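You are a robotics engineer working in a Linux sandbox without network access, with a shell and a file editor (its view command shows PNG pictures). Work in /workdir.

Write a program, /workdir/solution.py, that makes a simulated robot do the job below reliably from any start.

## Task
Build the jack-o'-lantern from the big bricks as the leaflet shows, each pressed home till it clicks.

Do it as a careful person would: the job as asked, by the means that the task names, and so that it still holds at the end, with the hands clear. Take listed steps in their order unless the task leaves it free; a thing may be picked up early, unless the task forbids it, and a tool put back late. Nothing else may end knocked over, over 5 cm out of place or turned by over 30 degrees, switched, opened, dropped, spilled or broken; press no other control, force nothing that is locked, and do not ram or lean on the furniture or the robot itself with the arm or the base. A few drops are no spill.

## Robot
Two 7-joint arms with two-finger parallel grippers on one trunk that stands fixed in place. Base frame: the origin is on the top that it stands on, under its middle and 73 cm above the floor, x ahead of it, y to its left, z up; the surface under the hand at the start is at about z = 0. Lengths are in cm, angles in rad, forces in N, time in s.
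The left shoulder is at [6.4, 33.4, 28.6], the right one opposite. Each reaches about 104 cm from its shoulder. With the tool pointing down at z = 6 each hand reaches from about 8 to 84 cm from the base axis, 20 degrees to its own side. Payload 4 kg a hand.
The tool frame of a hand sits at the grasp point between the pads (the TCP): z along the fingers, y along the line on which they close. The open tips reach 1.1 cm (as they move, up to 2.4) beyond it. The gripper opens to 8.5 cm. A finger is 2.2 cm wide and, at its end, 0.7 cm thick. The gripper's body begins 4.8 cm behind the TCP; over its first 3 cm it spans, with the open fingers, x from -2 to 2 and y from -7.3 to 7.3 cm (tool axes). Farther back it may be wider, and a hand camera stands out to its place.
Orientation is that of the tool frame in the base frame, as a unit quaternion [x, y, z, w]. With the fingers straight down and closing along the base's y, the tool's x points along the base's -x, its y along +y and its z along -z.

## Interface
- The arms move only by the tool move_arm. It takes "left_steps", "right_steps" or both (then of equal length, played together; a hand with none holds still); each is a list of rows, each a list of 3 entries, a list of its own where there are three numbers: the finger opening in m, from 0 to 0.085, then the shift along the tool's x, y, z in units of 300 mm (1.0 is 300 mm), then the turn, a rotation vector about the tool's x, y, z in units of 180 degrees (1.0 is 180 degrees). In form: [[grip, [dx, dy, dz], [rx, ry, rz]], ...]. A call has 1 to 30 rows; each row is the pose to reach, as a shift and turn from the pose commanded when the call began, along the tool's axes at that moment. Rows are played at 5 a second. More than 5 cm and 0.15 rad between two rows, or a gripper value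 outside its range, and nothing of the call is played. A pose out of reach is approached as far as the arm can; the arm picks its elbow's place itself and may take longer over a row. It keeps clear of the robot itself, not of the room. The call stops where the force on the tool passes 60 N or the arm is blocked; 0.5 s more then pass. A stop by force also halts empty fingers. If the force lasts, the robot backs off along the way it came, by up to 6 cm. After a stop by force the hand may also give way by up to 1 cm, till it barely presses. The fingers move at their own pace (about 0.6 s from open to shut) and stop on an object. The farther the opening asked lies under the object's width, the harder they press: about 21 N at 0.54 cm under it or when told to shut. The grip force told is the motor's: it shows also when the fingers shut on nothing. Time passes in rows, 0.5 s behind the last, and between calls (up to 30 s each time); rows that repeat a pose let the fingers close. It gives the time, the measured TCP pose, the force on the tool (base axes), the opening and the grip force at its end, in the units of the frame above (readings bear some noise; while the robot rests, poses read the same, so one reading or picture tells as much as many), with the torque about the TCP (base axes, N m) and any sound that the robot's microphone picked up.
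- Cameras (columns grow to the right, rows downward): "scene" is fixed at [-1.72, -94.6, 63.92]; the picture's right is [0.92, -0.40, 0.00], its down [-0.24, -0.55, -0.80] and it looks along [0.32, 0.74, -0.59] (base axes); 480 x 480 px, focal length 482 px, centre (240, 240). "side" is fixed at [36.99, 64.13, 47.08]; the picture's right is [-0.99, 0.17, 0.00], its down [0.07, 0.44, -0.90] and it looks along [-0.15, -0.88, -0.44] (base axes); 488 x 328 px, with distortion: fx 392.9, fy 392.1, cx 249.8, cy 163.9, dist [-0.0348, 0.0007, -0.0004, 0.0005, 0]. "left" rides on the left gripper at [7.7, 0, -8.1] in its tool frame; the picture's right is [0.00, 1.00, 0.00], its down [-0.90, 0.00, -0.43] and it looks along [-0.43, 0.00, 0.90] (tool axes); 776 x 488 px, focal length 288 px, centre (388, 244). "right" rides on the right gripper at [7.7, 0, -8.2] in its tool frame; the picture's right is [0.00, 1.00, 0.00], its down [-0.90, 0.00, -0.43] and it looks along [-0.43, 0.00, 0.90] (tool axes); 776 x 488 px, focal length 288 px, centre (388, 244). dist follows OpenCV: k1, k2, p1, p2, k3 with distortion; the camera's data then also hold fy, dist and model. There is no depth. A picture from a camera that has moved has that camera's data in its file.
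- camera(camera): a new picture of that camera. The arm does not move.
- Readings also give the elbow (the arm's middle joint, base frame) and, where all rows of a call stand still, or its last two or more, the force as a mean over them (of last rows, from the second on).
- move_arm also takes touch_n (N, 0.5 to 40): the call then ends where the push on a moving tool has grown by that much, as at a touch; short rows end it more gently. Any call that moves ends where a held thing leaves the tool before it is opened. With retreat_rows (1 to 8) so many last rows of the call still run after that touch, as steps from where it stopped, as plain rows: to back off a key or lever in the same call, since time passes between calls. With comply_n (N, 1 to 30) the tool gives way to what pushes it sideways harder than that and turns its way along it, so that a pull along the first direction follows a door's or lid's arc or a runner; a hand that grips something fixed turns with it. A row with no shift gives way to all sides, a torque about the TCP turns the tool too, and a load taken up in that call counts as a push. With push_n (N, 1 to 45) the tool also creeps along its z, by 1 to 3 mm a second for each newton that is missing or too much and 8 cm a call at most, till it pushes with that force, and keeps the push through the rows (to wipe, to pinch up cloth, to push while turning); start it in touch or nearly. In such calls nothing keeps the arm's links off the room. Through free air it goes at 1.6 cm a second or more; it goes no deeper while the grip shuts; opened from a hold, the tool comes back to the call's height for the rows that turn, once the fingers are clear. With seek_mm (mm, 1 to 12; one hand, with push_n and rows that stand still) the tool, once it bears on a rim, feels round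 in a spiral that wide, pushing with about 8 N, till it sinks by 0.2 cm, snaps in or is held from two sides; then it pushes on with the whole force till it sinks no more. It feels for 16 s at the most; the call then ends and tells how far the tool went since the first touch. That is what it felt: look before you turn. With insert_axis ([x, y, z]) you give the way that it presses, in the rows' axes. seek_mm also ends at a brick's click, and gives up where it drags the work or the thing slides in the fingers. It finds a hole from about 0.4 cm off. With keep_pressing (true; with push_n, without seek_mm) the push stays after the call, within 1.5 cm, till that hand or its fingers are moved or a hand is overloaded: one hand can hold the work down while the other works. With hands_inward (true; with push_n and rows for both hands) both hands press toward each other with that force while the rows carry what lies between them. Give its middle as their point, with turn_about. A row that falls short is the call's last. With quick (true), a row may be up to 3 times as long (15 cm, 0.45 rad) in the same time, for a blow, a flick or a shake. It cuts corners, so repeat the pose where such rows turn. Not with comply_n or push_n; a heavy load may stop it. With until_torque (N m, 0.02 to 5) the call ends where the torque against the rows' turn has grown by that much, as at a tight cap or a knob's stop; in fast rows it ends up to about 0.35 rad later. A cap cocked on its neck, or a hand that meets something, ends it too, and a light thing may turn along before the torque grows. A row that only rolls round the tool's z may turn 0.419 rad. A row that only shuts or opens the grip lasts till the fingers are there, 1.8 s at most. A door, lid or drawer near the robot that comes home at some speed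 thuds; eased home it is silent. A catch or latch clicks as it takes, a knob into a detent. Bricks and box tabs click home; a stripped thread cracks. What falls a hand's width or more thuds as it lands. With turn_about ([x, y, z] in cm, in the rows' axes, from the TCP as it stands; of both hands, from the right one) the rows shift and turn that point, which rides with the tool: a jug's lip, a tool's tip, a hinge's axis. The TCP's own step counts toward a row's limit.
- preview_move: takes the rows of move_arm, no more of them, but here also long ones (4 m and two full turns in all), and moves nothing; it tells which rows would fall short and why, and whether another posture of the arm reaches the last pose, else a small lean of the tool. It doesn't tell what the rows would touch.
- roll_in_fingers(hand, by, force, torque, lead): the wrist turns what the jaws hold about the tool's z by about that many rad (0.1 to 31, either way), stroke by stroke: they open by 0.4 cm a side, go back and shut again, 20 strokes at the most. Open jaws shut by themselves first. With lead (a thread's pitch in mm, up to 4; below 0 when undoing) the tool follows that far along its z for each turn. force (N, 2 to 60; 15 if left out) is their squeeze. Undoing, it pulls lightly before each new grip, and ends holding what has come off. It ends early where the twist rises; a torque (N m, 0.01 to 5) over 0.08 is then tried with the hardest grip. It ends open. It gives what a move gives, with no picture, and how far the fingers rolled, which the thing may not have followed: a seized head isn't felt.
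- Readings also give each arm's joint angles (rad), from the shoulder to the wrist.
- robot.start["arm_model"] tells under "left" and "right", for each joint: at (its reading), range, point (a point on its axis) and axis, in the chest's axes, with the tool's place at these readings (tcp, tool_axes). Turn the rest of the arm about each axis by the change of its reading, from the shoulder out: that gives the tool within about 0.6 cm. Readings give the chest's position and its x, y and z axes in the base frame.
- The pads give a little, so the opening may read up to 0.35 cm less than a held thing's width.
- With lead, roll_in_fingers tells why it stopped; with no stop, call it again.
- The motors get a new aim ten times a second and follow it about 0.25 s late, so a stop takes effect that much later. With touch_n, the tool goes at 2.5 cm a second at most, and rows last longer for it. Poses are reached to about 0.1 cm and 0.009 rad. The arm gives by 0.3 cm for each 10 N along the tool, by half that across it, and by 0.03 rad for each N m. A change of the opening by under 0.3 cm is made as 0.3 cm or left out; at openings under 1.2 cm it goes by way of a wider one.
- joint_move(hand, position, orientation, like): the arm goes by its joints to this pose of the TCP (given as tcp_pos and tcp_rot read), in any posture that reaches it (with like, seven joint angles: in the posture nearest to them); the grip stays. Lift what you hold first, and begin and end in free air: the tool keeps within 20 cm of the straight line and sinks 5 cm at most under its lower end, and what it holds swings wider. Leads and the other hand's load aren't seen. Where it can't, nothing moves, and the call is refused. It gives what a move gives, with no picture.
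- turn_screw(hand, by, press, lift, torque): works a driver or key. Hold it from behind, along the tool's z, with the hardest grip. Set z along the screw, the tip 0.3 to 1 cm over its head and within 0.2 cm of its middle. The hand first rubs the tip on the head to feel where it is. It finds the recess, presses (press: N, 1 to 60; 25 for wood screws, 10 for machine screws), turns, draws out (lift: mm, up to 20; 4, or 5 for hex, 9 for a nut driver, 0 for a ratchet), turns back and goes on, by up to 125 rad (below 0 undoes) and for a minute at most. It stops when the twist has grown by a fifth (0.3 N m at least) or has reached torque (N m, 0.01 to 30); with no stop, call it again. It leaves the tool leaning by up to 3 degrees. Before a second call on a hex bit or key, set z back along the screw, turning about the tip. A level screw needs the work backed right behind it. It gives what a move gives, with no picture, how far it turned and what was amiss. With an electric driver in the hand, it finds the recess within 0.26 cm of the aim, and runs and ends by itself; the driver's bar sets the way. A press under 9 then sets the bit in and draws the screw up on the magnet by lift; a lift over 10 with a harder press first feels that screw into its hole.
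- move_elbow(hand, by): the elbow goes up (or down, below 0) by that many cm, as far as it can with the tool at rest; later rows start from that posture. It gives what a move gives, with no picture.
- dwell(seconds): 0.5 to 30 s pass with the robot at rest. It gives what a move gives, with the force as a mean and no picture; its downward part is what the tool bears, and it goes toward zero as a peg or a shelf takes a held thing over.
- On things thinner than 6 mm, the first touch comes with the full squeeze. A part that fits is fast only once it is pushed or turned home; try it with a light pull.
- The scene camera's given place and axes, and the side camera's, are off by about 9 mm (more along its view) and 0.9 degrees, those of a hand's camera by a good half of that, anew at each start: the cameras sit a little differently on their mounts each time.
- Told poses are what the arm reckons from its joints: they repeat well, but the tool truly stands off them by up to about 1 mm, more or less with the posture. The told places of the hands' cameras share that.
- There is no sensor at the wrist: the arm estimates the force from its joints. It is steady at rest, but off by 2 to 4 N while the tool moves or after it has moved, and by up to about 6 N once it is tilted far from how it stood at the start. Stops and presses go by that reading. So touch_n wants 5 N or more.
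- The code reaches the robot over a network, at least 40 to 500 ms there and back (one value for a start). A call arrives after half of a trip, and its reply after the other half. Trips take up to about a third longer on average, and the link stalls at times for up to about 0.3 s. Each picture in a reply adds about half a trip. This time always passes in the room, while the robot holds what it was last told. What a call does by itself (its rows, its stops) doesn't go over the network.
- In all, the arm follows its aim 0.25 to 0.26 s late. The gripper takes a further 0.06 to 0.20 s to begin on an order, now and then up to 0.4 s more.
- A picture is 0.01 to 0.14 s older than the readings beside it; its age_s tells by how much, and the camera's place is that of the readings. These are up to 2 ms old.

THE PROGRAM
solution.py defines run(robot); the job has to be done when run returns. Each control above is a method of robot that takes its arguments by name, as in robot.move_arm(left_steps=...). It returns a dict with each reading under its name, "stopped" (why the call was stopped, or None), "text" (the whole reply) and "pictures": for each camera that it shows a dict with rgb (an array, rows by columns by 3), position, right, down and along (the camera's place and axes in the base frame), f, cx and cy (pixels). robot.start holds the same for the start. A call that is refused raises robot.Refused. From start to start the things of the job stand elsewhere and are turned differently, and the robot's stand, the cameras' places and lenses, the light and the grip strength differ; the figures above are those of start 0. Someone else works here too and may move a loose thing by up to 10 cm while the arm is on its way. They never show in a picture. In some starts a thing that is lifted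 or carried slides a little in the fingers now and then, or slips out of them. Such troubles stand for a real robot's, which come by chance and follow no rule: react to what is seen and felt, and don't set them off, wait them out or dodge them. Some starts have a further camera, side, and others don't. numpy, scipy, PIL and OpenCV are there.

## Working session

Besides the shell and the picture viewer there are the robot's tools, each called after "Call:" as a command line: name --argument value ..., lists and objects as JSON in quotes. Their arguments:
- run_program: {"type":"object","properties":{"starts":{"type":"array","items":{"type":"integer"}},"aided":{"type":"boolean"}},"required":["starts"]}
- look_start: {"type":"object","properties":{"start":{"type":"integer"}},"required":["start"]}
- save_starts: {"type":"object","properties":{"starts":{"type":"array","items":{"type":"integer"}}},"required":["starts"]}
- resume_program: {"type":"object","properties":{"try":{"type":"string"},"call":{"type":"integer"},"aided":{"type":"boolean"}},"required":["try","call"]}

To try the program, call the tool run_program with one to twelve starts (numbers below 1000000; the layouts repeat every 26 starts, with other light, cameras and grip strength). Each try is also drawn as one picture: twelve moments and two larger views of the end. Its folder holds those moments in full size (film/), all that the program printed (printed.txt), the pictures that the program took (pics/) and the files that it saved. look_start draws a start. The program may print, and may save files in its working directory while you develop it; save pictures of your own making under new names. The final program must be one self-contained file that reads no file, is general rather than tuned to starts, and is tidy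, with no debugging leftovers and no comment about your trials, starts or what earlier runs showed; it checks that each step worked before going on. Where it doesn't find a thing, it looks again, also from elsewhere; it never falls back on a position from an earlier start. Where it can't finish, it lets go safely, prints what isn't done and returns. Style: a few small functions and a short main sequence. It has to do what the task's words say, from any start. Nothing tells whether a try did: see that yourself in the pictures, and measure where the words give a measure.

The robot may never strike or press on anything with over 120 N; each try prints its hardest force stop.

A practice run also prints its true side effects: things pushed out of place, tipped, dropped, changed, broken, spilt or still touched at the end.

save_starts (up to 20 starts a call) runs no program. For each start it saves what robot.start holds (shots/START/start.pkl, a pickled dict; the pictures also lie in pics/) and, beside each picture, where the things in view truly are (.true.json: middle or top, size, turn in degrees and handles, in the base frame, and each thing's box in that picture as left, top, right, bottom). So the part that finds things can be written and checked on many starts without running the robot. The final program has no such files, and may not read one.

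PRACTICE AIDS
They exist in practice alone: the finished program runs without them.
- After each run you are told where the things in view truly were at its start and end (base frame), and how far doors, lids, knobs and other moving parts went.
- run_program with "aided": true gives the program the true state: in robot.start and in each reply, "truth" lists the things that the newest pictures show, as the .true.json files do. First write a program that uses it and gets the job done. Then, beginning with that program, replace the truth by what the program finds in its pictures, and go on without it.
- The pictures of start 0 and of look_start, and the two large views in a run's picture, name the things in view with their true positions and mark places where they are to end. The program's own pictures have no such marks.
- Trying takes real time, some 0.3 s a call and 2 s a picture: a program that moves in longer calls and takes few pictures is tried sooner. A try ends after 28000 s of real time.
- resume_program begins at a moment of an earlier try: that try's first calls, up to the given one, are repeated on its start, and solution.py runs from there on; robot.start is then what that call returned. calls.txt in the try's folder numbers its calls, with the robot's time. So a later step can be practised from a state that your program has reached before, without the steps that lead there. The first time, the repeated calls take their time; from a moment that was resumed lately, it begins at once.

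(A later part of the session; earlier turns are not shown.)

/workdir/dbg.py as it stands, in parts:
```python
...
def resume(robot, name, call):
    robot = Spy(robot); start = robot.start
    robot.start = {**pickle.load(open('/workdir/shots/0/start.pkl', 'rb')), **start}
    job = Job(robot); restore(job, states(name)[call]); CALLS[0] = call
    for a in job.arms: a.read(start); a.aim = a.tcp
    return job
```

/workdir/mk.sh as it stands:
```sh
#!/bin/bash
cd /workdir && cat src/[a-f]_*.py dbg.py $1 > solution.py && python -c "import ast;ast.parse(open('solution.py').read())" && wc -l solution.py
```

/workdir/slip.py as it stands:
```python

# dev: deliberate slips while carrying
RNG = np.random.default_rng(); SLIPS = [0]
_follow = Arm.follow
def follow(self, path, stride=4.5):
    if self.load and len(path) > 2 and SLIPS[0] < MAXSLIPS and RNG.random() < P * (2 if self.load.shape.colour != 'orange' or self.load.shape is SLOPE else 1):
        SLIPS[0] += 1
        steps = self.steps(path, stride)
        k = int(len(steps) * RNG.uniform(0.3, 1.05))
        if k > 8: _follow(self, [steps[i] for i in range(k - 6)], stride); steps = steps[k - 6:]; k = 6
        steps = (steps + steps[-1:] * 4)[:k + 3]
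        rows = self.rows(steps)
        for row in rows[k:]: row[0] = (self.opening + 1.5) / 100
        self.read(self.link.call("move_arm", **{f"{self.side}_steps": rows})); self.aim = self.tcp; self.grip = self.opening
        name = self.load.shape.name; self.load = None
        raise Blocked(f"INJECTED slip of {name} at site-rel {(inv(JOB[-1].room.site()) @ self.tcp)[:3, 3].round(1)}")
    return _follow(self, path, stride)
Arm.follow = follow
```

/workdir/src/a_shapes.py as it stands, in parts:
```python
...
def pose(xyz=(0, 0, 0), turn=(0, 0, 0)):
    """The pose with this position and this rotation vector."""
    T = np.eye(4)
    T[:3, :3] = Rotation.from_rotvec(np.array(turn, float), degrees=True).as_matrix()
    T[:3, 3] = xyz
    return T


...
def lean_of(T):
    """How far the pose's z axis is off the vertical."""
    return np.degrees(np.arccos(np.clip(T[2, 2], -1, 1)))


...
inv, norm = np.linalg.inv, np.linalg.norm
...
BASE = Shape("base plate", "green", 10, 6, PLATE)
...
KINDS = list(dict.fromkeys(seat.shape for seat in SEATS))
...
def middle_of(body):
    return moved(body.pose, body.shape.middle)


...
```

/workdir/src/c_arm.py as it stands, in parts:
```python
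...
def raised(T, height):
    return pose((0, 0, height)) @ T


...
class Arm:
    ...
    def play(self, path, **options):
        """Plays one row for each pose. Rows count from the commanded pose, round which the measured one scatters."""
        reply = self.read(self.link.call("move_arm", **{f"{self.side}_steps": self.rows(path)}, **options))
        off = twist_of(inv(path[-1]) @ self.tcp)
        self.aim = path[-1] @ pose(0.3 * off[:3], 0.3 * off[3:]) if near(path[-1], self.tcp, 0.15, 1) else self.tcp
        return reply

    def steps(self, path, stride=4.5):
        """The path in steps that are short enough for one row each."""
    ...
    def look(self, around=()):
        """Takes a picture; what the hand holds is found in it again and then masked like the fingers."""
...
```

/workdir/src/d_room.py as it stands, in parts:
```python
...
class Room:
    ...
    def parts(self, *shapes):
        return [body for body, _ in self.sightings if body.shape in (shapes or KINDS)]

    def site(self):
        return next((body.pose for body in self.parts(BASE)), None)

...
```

```bash
cd /workdir && sed -e 's/if self.load and len(path) > 2 and SLIPS\[0\] < MAXSLIPS and RNG.random() < P .*/if self.load and len(path) > 2 and self.load.shape in (SLOPE, LEAF, STALK, TILE) and DROPS.count(self.load.shape) < 2 and RNG.random() < 0.55:/' -e 's/SLIPS\[0\] += 1/DROPS.append(self.load.shape)/' -e 's/SLIPS = \[0\]/DROPS = []/' slip.py > slip2.py && cat slip2.py | head -8 && ./mk.sh slip2.py && python -c "print([(s, s%26) for s in (1040,1041,1043,1047,1050,1052,1055)])"
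```

```text
# dev: deliberate slips while carrying
RNG = np.random.default_rng(); DROPS = []
_follow = Arm.follow
def follow(self, path, stride=4.5):
    if self.load and len(path) > 2 and self.load.shape in (SLOPE, LEAF, STALK, TILE) and DROPS.count(self.load.shape) < 2 and RNG.random() < 0.55:
        DROPS.append(self.load.shape)
        steps = self.steps(path, stride)
1720 solution.py
[(1040, 0), (1041, 1), (1043, 3), (1047, 7), (1050, 10), (1052, 12), (1055, 15)]
```

Call:
run_program --starts '[1040,1041,1043,1047,1050,1052,1055]'

```text
start 1040: the program ran to its end; ended at 1403 s after 646 calls; force stops 0; side effects: none; picture: runs/040_start1040/film.png
truly, at the start (base frame, cm): green base plate middle [31.0, -23.6, 1.4], turned -89.0 degrees; orange two-by-three brick middle [41.5, -49.2, 2.1], turned -165.0 degrees; orange two-by-three brick middle [20.0, -48.6, 2.1], turned 137.0 degrees; orange two-by-two brick middle [19.7, -54.7, 2.1], turned 11.0 degrees; black two-by-four brick middle [45.1, -3.3, 2.1], turned -41.0 degrees; orange two-by-two brick middle [44.9, -37.0, 2.1], turned -45.0 degrees; orange two-by-three brick middle [21.1, -16.5, 2.1], turned 133.0 degrees; yellow two-by-two brick middle [46.7, -30.7, 2.1], turned -16.0 degrees; orange two-by-three brick middle [27.0, -50.7, 2.1], turned 167.0 degrees; orange one-by-two brick middle [30.3, 5.8, 2.1], turned 6.0 degrees; black two-by-two brick middle [32.9, -6.4, 2.1], turned 58.0 degrees; orange two-by-two brick middle [47.6, -51.3, 2.1], turned 120.0 degrees; black two-by-two brick middle [23.6, -1.3, 2.1], turned 69.0 degrees; orange one-by-two brick middle [18.2, -1.6, 2.1], turned 46.0 degrees; orange two-by-two sloped brick middle [20.7, -8.8, 2.1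], turned 180.0 degrees; orange two-by-four brick middle [46.3, 13.2, 2.1], turned 81.0 degrees
truly, at the end (base frame, cm): green base plate middle [31.2, -23.8, 1.4], turned -88.0 degrees; orange two-by-three brick middle [31.1, -19.8, 6.6], turned 92.0 degrees; orange two-by-three brick middle [31.3, -26.2, 2.7], turned 92.0 degrees; orange two-by-two brick middle [31.3, -23.8, 8.5], turned 2.0 degrees; black two-by-four brick middle [31.3, -23.8, 4.6], turned -88.0 degrees; orange two-by-two brick middle [31.4, -28.6, 4.6], turned -88.0 degrees; orange two-by-three brick middle [31.2, -21.4, 2.7], turned 92.0 degrees; yellow two-by-two brick middle [31.3, -23.8, 6.6], turned 2.0 degrees; orange two-by-three brick middle [31.4, -27.8, 6.6], turned 92.0 degrees; orange one-by-two brick middle [31.1, -18.2, 8.5], turned 2.0 degrees; black two-by-two brick middle [31.2, -20.6, 8.5], turned -88.0 degrees; orange two-by-two brick middle [31.1, -19.0, 4.6], turned 92.0 degrees; black two-by-two brick middle [31.4, -27.0, 8.5], turned 2.0 degrees; orange one-by-two brick middle [31.5, -29.4, 8.5], turned 2.0 degrees; orange two-by-two sloped brick middle [31.1, -19.0, 10.4], turned 92.0 degrees; orange two-by-four brick middle [31.3, -23.8, 10.4], turned 92.0 degrees
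Done: all parts are in place and have clicked home.

start 1041: the program ran to its end; ended at 1353 s after 620 calls; force stops 0; side effects: none; picture: runs/040_start1041/film.png
truly, at the start (base frame, cm): green base plate middle [31.0, -23.6, 1.4], turned -89.0 degrees; orange two-by-three brick middle [28.6, -46.8, 2.1], turned -117.0 degrees; orange two-by-three brick middle [34.0, -60.2, 2.1], turned -163.0 degrees; orange two-by-two brick middle [19.9, -51.5, 2.1], turned -179.0 degrees; black two-by-four brick middle [42.2, -23.6, 2.1], turned 131.0 degrees; orange two-by-two brick middle [46.0, -40.1, 2.1], turned 163.0 degrees; orange two-by-three brick middle [30.1, -6.0, 2.1], turned 29.0 degrees; yellow two-by-two brick middle [40.2, -16.6, 2.1], turned -114.0 degrees; orange two-by-three brick middle [47.4, -53.2, 2.1], turned 102.0 degrees; orange one-by-two brick middle [32.9, 5.9, 2.1], turned 103.0 degrees; black two-by-two brick middle [21.1, -17.9, 2.1], turned -6.0 degrees; orange two-by-two brick middle [25.4, -63.6, 2.1], turned 91.0 degrees; black two-by-two brick middle [42.0, 3.9, 2.1], turned -92.0 degrees; orange one-by-two brick middle [27.0, 1.8, 2.1], turned -9.0 degrees; orange two-by-two sloped brick middle [21.2, 5.4, 2.1], turned 143.0 degrees; orange two-by-four brick middle [19.3, -5.5, 2.1], turned 123.0 degrees
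truly, at the end (base frame, cm): green base plate middle [30.9, -23.9, 1.4], turned -89.0 degrees; orange two-by-three brick middle [31.0, -27.9, 6.6], turned -89.0 degrees; orange two-by-three brick middle [30.8, -19.9, 6.6], turned 91.0 degrees; orange two-by-two brick middle [30.9, -24.0, 8.5], turned 1.0 degrees; black two-by-four brick middle [30.9, -23.9, 4.6], turned 91.0 degrees; orange two-by-two brick middle [30.8, -19.1, 4.6], turned 1.0 degrees; orange two-by-three brick middle [30.9, -21.5, 2.7], turned -89.0 degrees; yellow two-by-two brick middle [30.9, -24.0, 6.6], turned -179.0 degrees; orange two-by-three brick middle [30.9, -26.3, 2.7], turned 91.0 degrees; orange one-by-two brick middle [31.0, -29.5, 8.5], turned -179.0 degrees; black two-by-two brick middle [31.0, -27.2, 8.5], turned -89.0 degrees; orange two-by-two brick middle [31.0, -28.7, 4.6], turned -179.0 degrees; black two-by-two brick middle [30.9, -20.7, 8.5], turned -179.0 degrees; orange one-by-two brick middle [30.8, -18.4, 8.5], turned 1.0 degrees; orange two-by-two sloped brick middle [31.0, -28.8, 10.4], turned -89.0 degrees; orange two-by-four brick middle [30.9, -24.0, 10.4], turned 91.0 degrees
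Done: all parts are in place and have clicked home.

start 1043: the program ran to its end; ended at 1264 s after 573 calls; force stops 0; side effects: none; picture: runs/040_start1043/film.png
truly, at the start (base frame, cm): green base plate middle [18.5, -39.3, 1.4], turned -89.0 degrees; orange two-by-three brick middle [23.5, -21.0, 2.1], turned -162.0 degrees; orange two-by-three brick middle [35.1, -59.5, 2.1], turned -83.0 degrees; orange two-by-two brick middle [38.5, -65.4, 2.1], turned -105.0 degrees; black two-by-four brick middle [35.5, -12.5, 2.1], turned -134.0 degrees; orange two-by-two brick middle [41.5, -48.2, 2.1], turned -155.0 degrees; orange two-by-three brick middle [24.4, -12.4, 2.1], turned -92.0 degrees; yellow two-by-two brick middle [38.6, -25.6, 2.1], turned 143.0 degrees; orange two-by-three brick middle [41.4, -59.0, 2.1], turned -40.0 degrees; orange one-by-two brick middle [14.3, -14.3, 2.1], turned 115.0 degrees; black two-by-two brick middle [11.8, -4.9, 1.7], turned -179.0 degrees; orange two-by-two brick middle [27.2, -35.8, 2.1], turned 78.0 degrees; black two-by-two brick middle [11.9, 3.8, 1.8], turned -140.0 degrees; orange one-by-two brick middle [14.4, 12.2, 2.1], turned 51.0 degrees; orange two-by-two sloped brick middle [42.6, 7.8, 2.1], turned 141.0 degrees; orange two-by-four brick middle [33.7, 15.6, 2.1], turned 44.0 degrees
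truly, at the end (base frame, cm): green base plate middle [24.2, -57.2, 1.4], turned -92.0 degrees; orange two-by-three brick middle [24.1, -61.2, 6.6], turned 88.0 degrees; orange two-by-three brick middle [24.1, -59.6, 2.7], turned -92.0 degrees; orange two-by-two brick middle [24.3, -52.4, 4.6], turned 88.0 degrees; black two-by-four brick middle [24.2, -57.2, 4.6], turned 88.0 degrees; orange two-by-two brick middle [24.0, -62.0, 4.6], turned 178.0 degrees; orange two-by-three brick middle [24.3, -53.2, 6.6], turned -92.0 degrees; yellow two-by-two brick middle [24.2, -57.2, 6.6], turned 88.0 degrees; orange two-by-three brick middle [24.3, -54.8, 2.7], turned -92.0 degrees; orange one-by-two brick middle [24.0, -62.8, 8.5], turned -2.0 degrees; black two-by-two brick middle [24.3, -54.0, 8.5], turned 88.0 degrees; orange two-by-two brick middle [24.2, -57.2, 8.5], turned -2.0 degrees; black two-by-two brick middle [24.1, -60.4, 8.5], turned 88.0 degrees; orange one-by-two brick middle [24.4, -51.6, 8.5], turned 178.0 degrees; orange two-by-two sloped brick middle [24.3, -52.4, 10.4], turned 88.0 degrees; orange two-by-four brick middle [24.2, -57.2, 10.4], turned -92.0 degrees
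Done: all parts are in place and have clicked home.

start 1047: the program ran to its end; ended at 1465 s after 612 calls; force stops 0; side effects: none; picture: runs/040_start1047/film.png
truly, at the start (base frame, cm): green base plate middle [24.9, -2.7, 1.4], turned 92.0 degrees; orange two-by-three brick middle [42.3, -33.7, 2.1], turned 41.0 degrees; orange two-by-three brick middle [36.1, -29.1, 2.1], turned -82.0 degrees; orange two-by-two brick middle [29.9, -29.0, 2.1], turned -13.0 degrees; black two-by-four brick middle [44.8, 11.0, 2.1], turned 56.0 degrees; orange two-by-two brick middle [38.6, -16.4, 2.1], turned -9.0 degrees; orange two-by-three brick middle [49.2, 27.2, 2.1], turned -56.0 degrees; yellow two-by-two brick middle [43.8, -9.3, 2.1], turned -27.0 degrees; orange two-by-three brick middle [24.1, -41.3, 2.1], turned -172.0 degrees; orange one-by-two brick middle [38.2, 40.9, 2.1], turned -124.0 degrees; black two-by-two brick middle [33.8, 1.7, 2.1], turned 45.0 degrees; orange two-by-two brick middle [34.5, -4.5, 2.1], turned 127.0 degrees; black two-by-two brick middle [26.7, 34.6, 2.1], turned -100.0 degrees; orange one-by-two brick middle [38.1, 25.9, 2.1], turned 23.0 degrees; orange two-by-two sloped brick middle [34.1, 7.9, 2.1], turned -16.0 degrees; orange two-by-four brick middle [18.2, 14.5, 2.1], turned 143.0 degrees
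truly, at the end (base frame, cm): green base plate middle [24.7, -2.7, 1.4], turned 92.0 degrees; orange two-by-three brick middle [24.8, -5.1, 2.7], turned 92.0 degrees; orange two-by-three brick middle [24.6, 1.3, 6.6], turned -88.0 degrees; orange two-by-two brick middle [24.7, -2.7, 8.5], turned -88.0 degrees; black two-by-four brick middle [24.7, -2.7, 4.6], turned 92.0 degrees; orange two-by-two brick middle [24.9, -7.5, 4.6], turned 2.0 degrees; orange two-by-three brick middle [24.6, -0.3, 2.7], turned 92.0 degrees; yellow two-by-two brick middle [24.7, -2.7, 6.6], turned 2.0 degrees; orange two-by-three brick middle [24.9, -6.7, 6.6], turned -88.0 degrees; orange one-by-two brick middle [24.9, -8.3, 8.5], turned -178.0 degrees; black two-by-two brick middle [24.6, 0.5, 8.5], turned 92.0 degrees; orange two-by-two brick middle [24.6, 2.1, 4.6], turned -178.0 degrees; black two-by-two brick middle [24.8, -5.9, 8.5], turned 2.0 degrees; orange one-by-two brick middle [24.5, 2.9, 8.5], turned 2.0 degrees; orange two-by-two sloped brick middle [24.6, 2.1, 10.4], turned 92.0 degrees; orange two-by-four brick middle [24.7, -2.7, 10.4], turned -88.0 degrees
Done: all parts are in place and have clicked home.

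start 1050: the program ran to its end; ended at 1308 s after 590 calls; force stops 0; side effects: none; picture: runs/040_start1050/film.png
truly, at the start (base frame, cm): green base plate middle [26.6, -5.6, 1.4], turned 79.0 degrees; orange two-by-three brick middle [17.1, -29.7, 2.1], turned 39.0 degrees; orange two-by-three brick middle [44.8, -31.7, 2.1], turned 153.0 degrees; orange two-by-two brick middle [45.9, -39.1, 2.1], turned 76.0 degrees; black two-by-four brick middle [44.9, 8.2, 2.1], turned 28.0 degrees; orange two-by-two brick middle [46.1, -9.7, 2.1], turned -87.0 degrees; orange two-by-three brick middle [19.1, 27.9, 2.1], turned -178.0 degrees; yellow two-by-two brick middle [41.8, 2.0, 2.1], turned -171.0 degrees; orange two-by-three brick middle [26.5, -46.1, 2.1], turned -82.0 degrees; orange one-by-two brick middle [32.1, 6.4, 2.1], turned 77.0 degrees; black two-by-two brick middle [42.5, 26.7, 2.1], turned 167.0 degrees; orange two-by-two brick middle [24.3, -26.0, 2.1], turned -147.0 degrees; black two-by-two brick middle [31.7, 38.5, 2.1], turned -115.0 degrees; orange one-by-two brick middle [23.2, 8.3, 2.1], turned 175.0 degrees; orange two-by-two sloped brick middle [16.9, 19.4, 2.1], turned 103.0 degrees; orange two-by-four brick middle [22.0, 39.3, 2.1], turned -116.0 degrees
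truly, at the end (base frame, cm): green base plate middle [26.8, -5.3, 1.4], turned 79.0 degrees; orange two-by-three brick middle [27.6, -1.4, 6.6], turned -101.0 degrees; orange two-by-three brick middle [27.3, -3.0, 2.7], turned 79.0 degrees; orange two-by-two brick middle [26.9, -5.3, 8.5], turned 79.0 degrees; black two-by-four brick middle [26.8, -5.3, 4.6], turned 79.0 degrees; orange two-by-two brick middle [25.9, -10.0, 4.6], turned -12.0 degrees; orange two-by-three brick middle [26.4, -7.7, 2.7], turned -101.0 degrees; yellow two-by-two brick middle [26.9, -5.3, 6.6], turned 169.0 degrees; orange two-by-three brick middle [26.1, -9.3, 6.6], turned 79.0 degrees; orange one-by-two brick middle [28.0, 0.2, 8.5], turned -11.0 degrees; black two-by-two brick middle [27.5, -2.2, 8.5], turned -11.0 degrees; orange two-by-two brick middle [27.8, -0.6, 4.6], turned 169.0 degrees; black two-by-two brick middle [26.2, -8.5, 8.5], turned -102.0 degrees; orange one-by-two brick middle [25.7, -10.8, 8.5], turned 168.0 degrees; orange two-by-two sloped brick middle [25.9, -10.0, 10.4], turned -102.0 degrees; orange two-by-four brick middle [26.9, -5.3, 10.4], turned -101.0 degrees
Done: all parts are in place and have clicked home.

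start 1052: the program ran to its end; ended at 1268 s after 579 calls; force stops 0; side effects: none; picture: runs/040_start1052/film.png
truly, at the start (base frame, cm): green base plate middle [23.7, 4.4, 1.4], turned 50.0 degrees; orange two-by-three brick middle [24.3, -16.0, 2.1], turned 10.0 degrees; orange two-by-three brick middle [29.9, -32.0, 2.1], turned 38.0 degrees; orange two-by-two brick middle [31.1, -17.3, 2.1], turned 128.0 degrees; black two-by-four brick middle [44.5, 16.7, 2.1], turned -95.0 degrees; orange two-by-two brick middle [45.7, 9.8, 2.1], turned -74.0 degrees; orange two-by-three brick middle [18.7, 29.0, 2.1], turned -21.0 degrees; yellow two-by-two brick middle [38.7, -4.6, 2.1], turned -105.0 degrees; orange two-by-three brick middle [16.5, -26.8, 1.9], turned 141.0 degrees; orange one-by-two brick middle [43.6, 32.7, 2.1], turned -104.0 degrees; black two-by-two brick middle [22.6, 36.8, 2.1], turned -159.0 degrees; orange two-by-two brick middle [25.7, -23.3, 2.1], turned 111.0 degrees; black two-by-two brick middle [41.1, 37.6, 2.1], turned -5.0 degrees; orange one-by-two brick middle [43.2, 44.6, 2.1], turned -97.0 degrees; orange two-by-two sloped brick middle [16.6, 46.8, 2.1], turned -80.0 degrees; orange two-by-four brick middle [23.6, 50.0, 2.1], turned 37.0 degrees
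truly, at the end (base frame, cm): green base plate middle [23.8, 4.5, 1.4], turned 48.0 degrees; orange two-by-three brick middle [25.4, 6.3, 2.7], turned -132.0 degrees; orange two-by-three brick middle [22.3, 2.7, 2.7], turned 48.0 degrees; orange two-by-two brick middle [27.1, 8.1, 4.6], turned 138.0 degrees; black two-by-four brick middle [23.9, 4.5, 4.6], turned -132.0 degrees; orange two-by-two brick middle [20.7, 0.9, 4.6], turned -132.0 degrees; orange two-by-three brick middle [26.5, 7.5, 6.6], turned 48.0 degrees; yellow two-by-two brick middle [23.9, 4.5, 6.6], turned -132.0 degrees; orange one-by-two brick middle [20.1, 0.3, 8.5], turned 138.0 degrees; black two-by-two brick middle [21.7, 2.1, 8.5], turned -132.0 degrees; orange two-by-two brick middle [23.9, 4.5, 8.5], turned -42.0 degrees; black two-by-two brick middle [26.0, 6.9, 8.5], turned -42.0 degrees; orange one-by-two brick middle [27.6, 8.7, 8.5], turned 138.0 degrees; orange two-by-two sloped brick middle [20.7, 0.9, 10.4], turned -132.0 degrees; orange two-by-four brick middle [23.9, 4.5, 10.4], turned -132.0 degrees; orange two-by-two sloped brick middle [27.1, 8.1, 10.4], turned 48.0 degrees
Not done, as the orange 2x1 is not on its seat. Still to be built: orange 2x1.

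start 1055: the program ran to its end; ended at 1603 s after 723 calls; force stops 1, the hardest at 60 N; side effects: none; picture: runs/040_start1055/film.png
truly, at the start (base frame, cm): green base plate middle [21.5, -0.1, 1.4], turned -176.0 degrees; orange two-by-three brick middle [45.5, -19.1, 2.1], turned 40.0 degrees; orange two-by-three brick middle [18.2, -13.4, 2.1], turned -97.0 degrees; orange two-by-two brick middle [17.2, -21.9, 1.9], turned -43.0 degrees; black two-by-four brick middle [45.4, 11.5, 2.1], turned -64.0 degrees; orange two-by-two brick middle [44.9, -11.2, 2.1], turned -97.0 degrees; orange two-by-three brick middle [21.6, 51.4, 2.1], turned 20.0 degrees; yellow two-by-two brick middle [38.3, 4.6, 2.1], turned 127.0 degrees; orange two-by-three brick middle [19.0, -28.4, 2.1], turned -90.0 degrees; orange one-by-two brick middle [18.4, 16.3, 2.1], turned 172.0 degrees; black two-by-two brick middle [16.6, 22.2, 1.7], turned -139.0 degrees; orange two-by-two brick middle [37.4, -21.3, 2.1], turned 73.0 degrees; black two-by-two brick middle [36.2, 43.5, 2.1], turned -39.0 degrees; orange one-by-two brick middle [16.7, 35.0, 1.7], turned 177.0 degrees; orange two-by-two sloped brick middle [17.9, 39.8, 2.1], turned -160.0 degrees; orange two-by-four brick middle [49.1, 33.5, 2.1], turned 135.0 degrees
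truly, at the end (base frame, cm): green base plate middle [27.3, -0.3, 1.4], turned -175.0 degrees; orange two-by-three brick middle [29.7, -0.1, 2.7], turned 5.0 degrees; orange two-by-three brick middle [24.9, -0.5, 2.7], turned -175.0 degrees; orange two-by-two brick middle [27.3, -0.3, 8.5], turned -85.0 degrees; black two-by-four brick middle [27.3, -0.3, 4.6], turned -175.0 degrees; orange two-by-two brick middle [32.1, 0.1, 4.6], turned -175.0 degrees; orange two-by-three brick middle [23.3, -0.6, 6.6], turned 4.0 degrees; yellow two-by-two brick middle [27.3, -0.3, 6.6], turned 95.0 degrees; orange two-by-three brick middle [31.3, 0.0, 6.6], turned -175.0 degrees; orange one-by-two brick middle [32.9, 0.1, 8.5], turned 94.0 degrees; black two-by-two brick middle [24.1, -0.6, 8.5], turned 4.0 degrees; orange two-by-two brick middle [22.5, -0.7, 4.6], turned 94.0 degrees; black two-by-two brick middle [30.5, -0.1, 8.5], turned -175.0 degrees; orange one-by-two brick middle [21.7, -0.8, 8.5], turned -85.0 degrees; orange two-by-two sloped brick middle [22.5, -0.7, 10.4], turned -175.0 degrees; orange two-by-four brick middle [27.3, -0.3, 10.4], turned 5.0 degrees
Done: all parts are in place and have clicked home.
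```

```bash
cd /workdir; for d in runs/040*; do echo == $(basename $d) calls $(wc -l < $d/calls.txt); grep 'TROUBLE\|HEARD\|STOPPED\|\] drag\|inspect' $d/log.txt | grep -v thud | cut -c1-150; done
```

```text
== 040_start1040 calls 646
[60] TROUBLE the green 2x3 plate is no longer where it was [ 30.7 -31.3   9.8]
[440] STOPPED stopped in row 24 (right hand): the held thing left the tool; the commanded pose is now the measured one
[440] TROUBLE the right hand did not get through: stopped in row 24 (right hand): the held thing left the tool; the commanded pose is now the measured
[458] TROUBLE INJECTED slip of green 2x3 plate at site-rel [-4.3  3.4 14.9] [ 34.4 -19.5  15.8]
[522] STOPPED stopped in row 3 (right hand): the held thing left the tool; the commanded pose is now the measured one
[530] TROUBLE INJECTED slip of brown 2x2 at site-rel [27.  -1.7  7.5] [ 30.5 -50.9   8.4]
[560] TROUBLE INJECTED slip of brown 2x2 at site-rel [ 2.6  2.7 16.2] [ 33.9 -26.3  17.1]
[594] TROUBLE INJECTED slip of brown tile at site-rel [ 9.1  5.9 18.2] [ 37.5 -32.7  19.1]
[611] TROUBLE INJECTED slip of brown tile at site-rel [-0.   0.1 18.9] [ 31.3 -23.8  19.8]
[643] inspect [50, 57, 111, 70, 22, 45, 29, 29, 27, 50, 60, 18, 10, 114, 311, 195, 175, 128, 255]
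== 040_start1041 calls 620
[224] STOPPED stopped in row 5 (right hand): the held thing left the tool; the commanded pose is now the measured one
[224] TROUBLE the right hand did not get through: stopped in row 5 (right hand): the held thing left the tool; the commanded pose is now the measured 
[362] TROUBLE INJECTED slip of orange slope at site-rel [-8.3 -0.2 15.7] [ 30.8 -15.5  16.6]
[378] TROUBLE INJECTED slip of orange slope at site-rel [-19.9  -6.4  13.6] [24.2 -4.1 14.6]
[431] TROUBLE the green 2x3 plate is no longer where it was [41.7  9.6  8.8]
[449] TROUBLE INJECTED slip of green 2x3 plate at site-rel [-0.8 -0.1 16.3] [ 30.7 -23.2  17.2]
[515] TROUBLE INJECTED slip of brown 2x2 at site-rel [ 0.1  0.  17.6] [ 31.  -24.1  18.5]
[617] inspect [35, 14, 69, 11, 4, 29, -7, 38, 5, 40, 69, -6, 0, 216, 91, 180, 46, 88, 86]
== 040_start1043 calls 573
[54] drag [  6. -18.   0.] 1 right [ 22.7 -40.8   4.2] tilt 25 cost 1.0
[415] TROUBLE INJECTED slip of orange slope at site-rel [-4.6  0.  14.9] [ 24.3 -52.6  15.8]
[489] TROUBLE INJECTED slip of green 2x3 plate at site-rel [-15.2  10.8  14.2] [ 35.4 -42.4  15. ]
[570] inspect [107, 119, 211, 106, 48, 103, 97, 96, 111, 110, 140, 40, 27, 241, 325, 218, 212, 142, 277]
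== 040_start1047 calls 612
[402] TROUBLE INJECTED slip of orange slope at site-rel [ 4.6  0.1 15.9] [25.1 -7.1 16.7]
[419] TROUBLE INJECTED slip of orange slope at site-rel [-5.8 13.8 12.4] [38.4  3.8 13.3]
[455] TROUBLE INJECTED slip of green 2x3 plate at site-rel [-0.7 -0.  16.2] [24.9 -2.  17.2]
[472] STOPPED stopped in row 22 (left hand): the held thing left the tool; the commanded pose is now the measured one
[472] TROUBLE the left hand did not get through: stopped in row 22 (left hand): the held thing left the tool; the commanded pose is now the measured o
[556] TROUBLE INJECTED slip of brown tile at site-rel [ 3.3  0.8 17.6] [25.8 -6.1 18.5]
[575] TROUBLE INJECTED slip of brown tile at site-rel [-0.1  0.  18.9] [24.9 -2.8 19.8]
[609] inspect [101, 90, 173, 55, 61, 73, 69, 75, 46, 93, 101, 35, 45, 254, 215, 344, 178, 124, 300]
== 040_start1050 calls 590
[70] TROUBLE the orange 2x3 is no longer where it was [ 44.8 -31.6   9.3]
[182] STOPPED stopped in row 5 (left hand): the held thing left the tool; the commanded pose is now the measured one
[182] TROUBLE the left hand did not get through: stopped in row 5 (left hand): the held thing left the tool; the commanded pose is now the measured on
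[386] STOPPED stopped in row 12 (left hand): the arm was blocked; the commanded pose is now the measured one
[386] TROUBLE the left hand did not get through: stopped in row 12 (left hand): the arm was blocked; the commanded pose is now the measured one [39.9 
[388] STOPPED stopped in row 6 (left hand): the held thing left the tool; the commanded pose is now the measured one
[388] TROUBLE the left hand did not get through: stopped in row 6 (left hand): the held thing left the tool; the commanded pose is now the measured on
[435] TROUBLE INJECTED slip of orange slope at site-rel [-4.5  0.  15. ] [27.8 -1.  15.9]
[554] TROUBLE INJECTED slip of brown tile at site-rel [-0.   0.  18.9] [27.  -5.3 19.7]
[587] inspect [44, 55, 90, 35, 20, 7, 9, 24, -1, 37, 47, 16, 12, 164, 218, 312, 108, 63, 249]
== 040_start1052 calls 579
[118] TROUBLE the orange 2x2 is no longer where it was [ 31.4 -17.    9.4]
[423] TROUBLE INJECTED slip of orange slope at site-rel [-41.7 -19.5   5. ] [36.4 48.8  6. ]
[440] TROUBLE INJECTED slip of orange slope at site-rel [-23.   -3.4  14.2] [36.3 24.1 15.1]
[491] STOPPED stopped in row 3 (right hand): the held thing left the tool; the commanded pose is now the measured one
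[503] TROUBLE INJECTED slip of brown 2x2 at site-rel [ 8.1  2.1 16.9] [19.8 -2.8 17.8]
[540] TROUBLE INJECTED slip of brown tile at site-rel [ 3.4 11.7 18.1] [30.4 -5.6 18.9]
[575] inspect [51, 47, 69, 17, 43, 40, 32, 21, 64, 51, 40, -33, 28, 130, 221, 101, 110, 154, 257]
== 040_start1055 calls 723
[66] drag [8. 0. 0.] 1 left [21.5 -0.1  3.9] tilt 0 cost 0.0
[71] STOPPED stopped in row 8 (left hand): the force on the tool passed its limit at 60 N (the readings are from after the stop); the commanded pose i
[155] TROUBLE the jaws did not close on the orange 2x2 [ 45.  -10.8   3.7]
[391] TROUBLE a finger touched something [17.8 34.5  3.9]
[463] STOPPED stopped in row 4 (left hand): the held thing left the tool; the commanded pose is now the measured one
[476] TROUBLE INJECTED slip of orange slope at site-rel [-4.6  0.  15. ] [31.9 -0.  16. ]
[502] TROUBLE INJECTED slip of orange slope at site-rel [-17.8  -3.3   8.9] [44.9  4.4  9.8]
[574] TROUBLE INJECTED slip of green 2x3 plate at site-rel [-2.8 -3.5 15.3] [29.9  3.4 16.2]
[605] TROUBLE INJECTED slip of green 2x3 plate at site-rel [-0.8  0.  16.3] [28.2 -0.3 17.2]
[684] TROUBLE INJECTED slip of brown tile at site-rel [-3.8 11.1 18.6] [ 32.  -11.   19.4]
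[720] inspect [172, 113, 236, 114, 68, 115, 108, 138, 46, 145, 121, 16, 49, 258, 258, 180, 136, 82, 134]
```

View /workdir/runs/040_start1052/film.png

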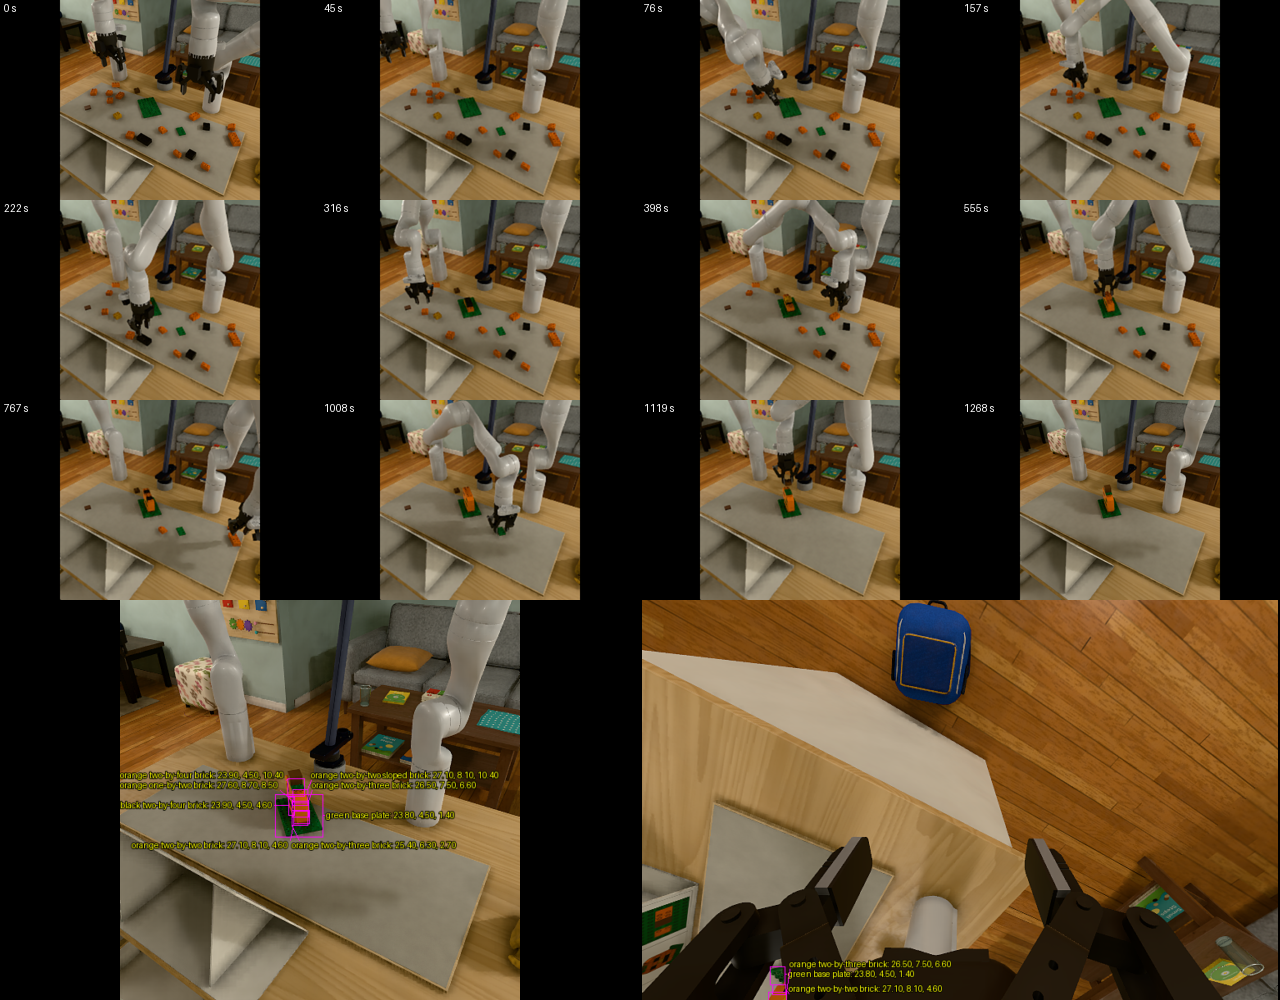

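```bash
cd /workdir && pr(){ awk -F'[][]' -v a=$2 -v b=$3 '$2>=a && $2<=b' runs/040_start$1/log.txt | cut -c1-${4:-220}; echo; }; pr 1055 55 82; pr 1050 378 400 420; pr 1040 514 524 150; pr 1052 484 493 150;  pr 1055 456 465 150; pr 1055 386 392 150; sed -n 68,74p runs/040_start1055/calls.txt
```

```text
[56] take yellow 2x2 [38.3  4.6  1.9] left move tilt 0 lean 0 cost 0.5
[61]   hold [-0.   -0.   -0.03  0.26 -0.02  0.31] 0.84 80 3.16
[63]   hold [ 0.02 -0.    0.02  0.   -0.01  0.17] 0.88 84 3.16
[64]   set down [44.41  1.6   0.87] 0
[66] drag [8. 0. 0.] 1 left [21.5 -0.1  3.9] tilt 0 cost 0.0
[70]   touch [21.48 -0.13  4.18] 0.9007707668850364
[71] STOPPED stopped in row 8 (left hand): the force on the tool passed its limit at 60 N (the readings are from after the stop); the commanded pose is now the measured one
[71]   dragged [27.63 -0.11  4.16] 0.8008900236512578
[72] search base plate [29. -0.  1.]
[82]   settle brown 2x2 4 4 -> brown 2x2 372 0.86 62 [27.7 -9.1  1.9] 0
[82] site [27.1 -0.1  0.9] -175 0.5

[378] BUILT 13
[380] take orange 2x4 [22.  39.4  1.8] left move tilt 40 lean 0 cost 1.8
[385]   hold [  0.    -0.11  -0.56 -19.72   0.02  -0.03] 0.68 161 6.37
[386] STOPPED stopped in row 12 (left hand): the arm was blocked; the commanded pose is now the measured one
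[386]   short left_joint angles: [0.213, 1.143, 0.017, 1.302, 0.262, 1.712, 0.218] | stopped in row 12 (left hand): the arm was blocked; the commanded pose is now the measured one aim [39.8 34.3  5.7] strain [0, 0, np.float64(1.0), np.float64(0.2)] tilt 60
[386] TROUBLE the left hand did not get through: stopped in row 12 (left hand): the arm was blocked; the commanded pose is now the measured one [39.9 34.2  6.4]
[388] STOPPED stopped in row 6 (left hand): the held thing left the tool; the commanded pose is now the measured one
[388] HEARD heard: thud
[388]   short left_joint angles: [0.154, 0.857, -0.007, 1.356, 0.241, 1.772, 0.304] | stopped in row 6 (left hand): the held thing left the tool; the commanded pose is now the measured one aim [34.5 44.9 17.3] strain [np.float64(0.9), np.float64(0.5), 0, 0, 0, 0] tilt 28
[388] TROUBLE the left hand did not get through: stopped in row 6 (left hand): the held thing left the tool; the commanded pose is now the measured one [41.1 34.6 17.4]
[396]   settle orange 2x4 17 3 -> orange 2x4 495 0.91 43 [36.6 35.7  1.9] 0
[399] take orange 2x4 [36.6 35.7  1.9] left  tilt 0 lean 0 cost 0.7

[514]   push 11 [-0.01 -0.04 -0.27 -0.2  -0.16 -0.19] 10.8 16
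[515]   push 17 [-0.01 -0.05 -0.04 -0.2  -0.16 -0.19] 16.6 16
[521]   sound heard: click
[521]   press 17.25 green 2x3 plate [-0.01 -0.1   0.05 -0.13 -0.14  0.17] 17.0 17
[522] STOPPED stopped in row 3 (right hand): the held thing left the tool; the commanded pose is now the measured one
[522] BUILT 17
[524] take brown 2x2 [ 18.9 -41.8   1.9] right move tilt 30 lean 0 cost 0.9

[484]   push 17 [ 0.09 -0.07  0.    0.24  0.28  0.11] 15.1 16
[489]   press 17.25 green 2x3 plate [ 0.01 -0.05 -0.02 -0.17 -0.04  0.12] 17.0 16
[490]   sound heard: click
[490]   press 26.5 green 2x3 plate [ 0.15 -0.14  0.04  0.4   0.09 -0.03] 24.0 17
[491] STOPPED stopped in row 3 (right hand): the held thing left the tool; the commanded pose is now the measured one
[491] BUILT 17

[459]   press 17.25 orange 2x4 [ 0.05  0.06 -0.22  0.06 -0.18  0.14] 17.4 13
[460]   press 26.5 orange 2x4 [ 0.06  0.1   0.05  0.18 -0.17  0.14] 26.2 13
[461]   press 35.75 orange 2x4 [ 0.06  0.11  0.05  0.06 -0.18  0.14] 36.6 13
[462]   sound heard: click
[462]   press 45.0 orange 2x4 [ 0.05  0.12  0.08 -0.29  0.04  0.14] 46.8 14
[463] STOPPED stopped in row 4 (left hand): the held thing left the tool; the commanded pose is now the measured one
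[463] BUILT 14

[387] BUILT 12
[389] take orange 2x1 [16.5 35.1  1.4] right move tilt 21 lean 21 cost 2.1
[391] TROUBLE a finger touched something [17.8 34.5  3.9]

68 170.7 s move_arm
69 171.4 s move_arm
70 173.7 s move_arm
71 175.8 s move_arm
72 177.2 s move_arm
73 183.3 s move_arm
74 185.9 s move_arm
```

```bash
cd /workdir && cat > tmp/e.py <<'EOF'

def run(robot):
    job = resume(robot, '040_start1055', 70); arm = job.arms[0]
    print(job.room.mat, [(b.shape.name, middle_of(b).round(1)) for b in job.room.parts(BASE, *KINDS) if norm(middle_of(b)[:2] - (28, 0)) < 18], lean_of(job.room.site()))
    start = raised(arm.tcp, -0.3)
    for k, T in enumerate(arm.steps([start, pose((8, 0, 0)) @ start], 0.6)):
        r = arm.play([T])
        print(k, arm.tcp[:3, 3].round(2), r['left_ft_force'], r['stopped'])
        if k in (0, 8, 10): arm.look()
        if r['stopped'] or norm(r['left_ft_force']) > 40: arm.look(); break
EOF
./mk.sh tmp/e.py
```

```text
1712 solution.py
```

Call:
resume_program --try "040_start1055" --call 70

```text
start 1055: the program ran to its end; ended at 179 s after 8 calls; force stops 1, the hardest at 60 N; side effects: wj pumpkin is still touched; picture: runs/041_start1055/film.png
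truly, at the start (base frame, cm): green base plate middle [21.5, -0.1, 1.4], turned -176.0 degrees; orange two-by-three brick middle [45.5, -19.1, 2.1], turned 40.0 degrees; orange two-by-three brick middle [18.2, -13.4, 2.1], turned -97.0 degrees; orange two-by-two brick middle [17.2, -21.9, 1.9], turned -43.0 degrees; black two-by-four brick middle [45.4, 11.5, 2.1], turned -64.0 degrees; orange two-by-two brick middle [44.9, -11.2, 2.1], turned -97.0 degrees; orange two-by-three brick middle [21.6, 51.4, 2.1], turned 20.0 degrees; yellow two-by-two brick middle [38.3, 4.6, 2.1], turned 127.0 degrees; orange two-by-three brick middle [19.0, -28.4, 2.1], turned -90.0 degrees; orange one-by-two brick middle [18.4, 16.3, 2.1], turned 172.0 degrees; black two-by-two brick middle [16.6, 22.2, 1.7], turned -139.0 degrees; orange two-by-two brick middle [37.4, -21.3, 2.1], turned 73.0 degrees; black two-by-two brick middle [36.2, 43.5, 2.1], turned -39.0 degrees; orange one-by-two brick middle [16.7, 35.0, 1.7], turned 177.0 degrees; orange two-by-two sloped brick middle [17.9, 39.8, 2.1], turned -160.0 degrees; orange two-by-four brick middle [49.1, 33.5, 2.1], turned 135.0 degrees
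truly, at the end (base frame, cm): green base plate middle [24.3, 0.0, 1.4], turned -176.0 degrees; orange two-by-three brick middle [45.5, -19.1, 2.1], turned 40.0 degrees; orange two-by-three brick middle [18.2, -13.4, 2.1], turned -97.0 degrees; orange two-by-two brick middle [17.2, -21.9, 1.9], turned -43.0 degrees; black two-by-four brick middle [45.4, 11.5, 2.1], turned -64.0 degrees; orange two-by-two brick middle [44.9, -11.2, 2.1], turned -97.0 degrees; orange two-by-three brick middle [21.6, 51.4, 2.1], turned 20.0 degrees; yellow two-by-two brick middle [44.4, 1.6, 2.1], turned 119.0 degrees; orange two-by-three brick middle [19.0, -28.4, 2.1], turned -90.0 degrees; orange one-by-two brick middle [18.4, 16.3, 2.1], turned 172.0 degrees; black two-by-two brick middle [16.6, 22.2, 1.7], turned -139.0 degrees; orange two-by-two brick middle [37.4, -21.3, 2.1], turned 73.0 degrees; black two-by-two brick middle [36.2, 43.5, 2.1], turned -39.0 degrees; orange one-by-two brick middle [16.7, 35.0, 1.7], turned 177.0 degrees; orange two-by-two sloped brick middle [17.9, 39.8, 2.1], turned -160.0 degrees; orange two-by-four brick middle [49.1, 33.5, 2.1], turned 135.0 degrees
[[ 18.35 -39.4 ]
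 [ 51.9   52.65]] [('brown 2x2', array([27.7, -9.1,  1.9])), ('orange 2x3', array([ 18.3, -13.4,   1.9])), ('base plate', array([21.5, -0.1,  1.2])), ('yellow 2x2', array([44.4,  1.6,  1.9]))] 0.2004781629520184
0 [21.51 -0.19  4.16] [2.2, 1.4, 4.8] None
1 [21.95 -0.18  4.17] [0.3, -0.7, 13.0] None
2 [22.51 -0.2   4.15] [-5.1, 0.5, 21.7] None
3 [23.05 -0.28  4.12] [-5.9, -0.2, 26.6] None
4 [23.68 -0.18  4.09] [-8.5, -0.5, 35.1] None
5 [24.36 -0.08  4.17] [0.7, 0.7, 3.9] stopped in row 1 (left hand): the force on the tool passed its limit at 60 N (the readings are from after the stop); the commanded pose is now the measured one
```

```bash
cd /workdir && cat > tmp/e.py <<'EOF'

def run(robot):
    job = resume(robot, '040_start1055', 70); arm = job.arms[0]
    start = raised(arm.tcp, -0.3)
    for k, T in enumerate(arm.steps([start, pose((8, 0, 0)) @ start], 0.6)):
        r = arm.play([T]); arm.aim = T
        print(k, arm.tcp[:3, 3].round(2), r['left_ft_force'], r['stopped'])
        if r['stopped'] or norm(r['left_ft_force']) > 35: arm.look(); break
    arm.aim = arm.tcp; arm.play(arm.steps([raised(arm.tcp, 5)], 1.5))
EOF
./mk.sh tmp/e.py
```

```text
1711 solution.py
```

Call:
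resume_program --try "040_start1055" --call 70

```text
start 1055: the program ran to its end; ended at 187 s after 16 calls; force stops 0; side effects: none; picture: runs/042_start1055/film.png
truly, at the start (base frame, cm): green base plate middle [21.5, -0.1, 1.4], turned -176.0 degrees; orange two-by-three brick middle [45.5, -19.1, 2.1], turned 40.0 degrees; orange two-by-three brick middle [18.2, -13.4, 2.1], turned -97.0 degrees; orange two-by-two brick middle [17.2, -21.9, 1.9], turned -43.0 degrees; black two-by-four brick middle [45.4, 11.5, 2.1], turned -64.0 degrees; orange two-by-two brick middle [44.9, -11.2, 2.1], turned -97.0 degrees; orange two-by-three brick middle [21.6, 51.4, 2.1], turned 20.0 degrees; yellow two-by-two brick middle [38.3, 4.6, 2.1], turned 127.0 degrees; orange two-by-three brick middle [19.0, -28.4, 2.1], turned -90.0 degrees; orange one-by-two brick middle [18.4, 16.3, 2.1], turned 172.0 degrees; black two-by-two brick middle [16.6, 22.2, 1.7], turned -139.0 degrees; orange two-by-two brick middle [37.4, -21.3, 2.1], turned 73.0 degrees; black two-by-two brick middle [36.2, 43.5, 2.1], turned -39.0 degrees; orange one-by-two brick middle [16.7, 35.0, 1.7], turned 177.0 degrees; orange two-by-two sloped brick middle [17.9, 39.8, 2.1], turned -160.0 degrees; orange two-by-four brick middle [49.1, 33.5, 2.1], turned 135.0 degrees
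truly, at the end (base frame, cm): green base plate middle [29.4, 0.3, 1.4], turned -175.0 degrees; orange two-by-three brick middle [45.5, -19.1, 2.1], turned 40.0 degrees; orange two-by-three brick middle [18.2, -13.4, 2.1], turned -97.0 degrees; orange two-by-two brick middle [17.2, -21.9, 1.9], turned -43.0 degrees; black two-by-four brick middle [45.4, 11.5, 2.1], turned -64.0 degrees; orange two-by-two brick middle [44.9, -11.2, 2.1], turned -97.0 degrees; orange two-by-three brick middle [21.6, 51.4, 2.1], turned 20.0 degrees; yellow two-by-two brick middle [44.4, 1.6, 2.1], turned 119.0 degrees; orange two-by-three brick middle [19.0, -28.4, 2.1], turned -90.0 degrees; orange one-by-two brick middle [18.4, 16.3, 2.1], turned 172.0 degrees; black two-by-two brick middle [16.6, 22.2, 1.7], turned -139.0 degrees; orange two-by-two brick middle [37.4, -21.3, 2.1], turned 73.0 degrees; black two-by-two brick middle [36.2, 43.5, 2.1], turned -39.0 degrees; orange one-by-two brick middle [16.7, 35.0, 1.7], turned 177.0 degrees; orange two-by-two sloped brick middle [17.9, 39.8, 2.1], turned -160.0 degrees; orange two-by-four brick middle [49.1, 33.5, 2.1], turned 135.0 degrees
0 [21.51 -0.19  4.16] [2.2, 1.4, 4.8] None
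1 [21.93 -0.11  4.15] [-0.8, 2.4, 8.3] None
2 [22.6  -0.14  4.16] [-1.1, 1.7, 22.4] None
3 [23.15 -0.15  4.2 ] [0.9, 0.6, 6.4] None
4 [23.59 -0.08  4.17] [-1.0, 1.5, 9.5] None
5 [24.3  -0.    4.16] [-0.4, 2.2, 10.1] None
6 [24.86 -0.08  4.15] [-1.2, 3.1, 7.2] None
7 [25.44 -0.09  4.16] [-1.6, 1.6, 8.4] None
8 [25.94 -0.04  4.13] [-2.6, 1.4, 9.7] None
9 [26.55 -0.04  4.13] [-2.6, 1.2, 9.6] None
10 [27.21 -0.02  4.14] [-2.2, 2.0, 9.4] None
11 [27.66 -0.02  4.15] [-2.4, 2.5, 9.8] None
12 [28.25 -0.01  4.13] [-2.7, 2.0, 9.6] None
13 [28.82 -0.01  4.14] [-0.8, 1.2, 9.8] None
14 [29.46 -0.    4.14] [0.5, 2.1, 9.0] None
```

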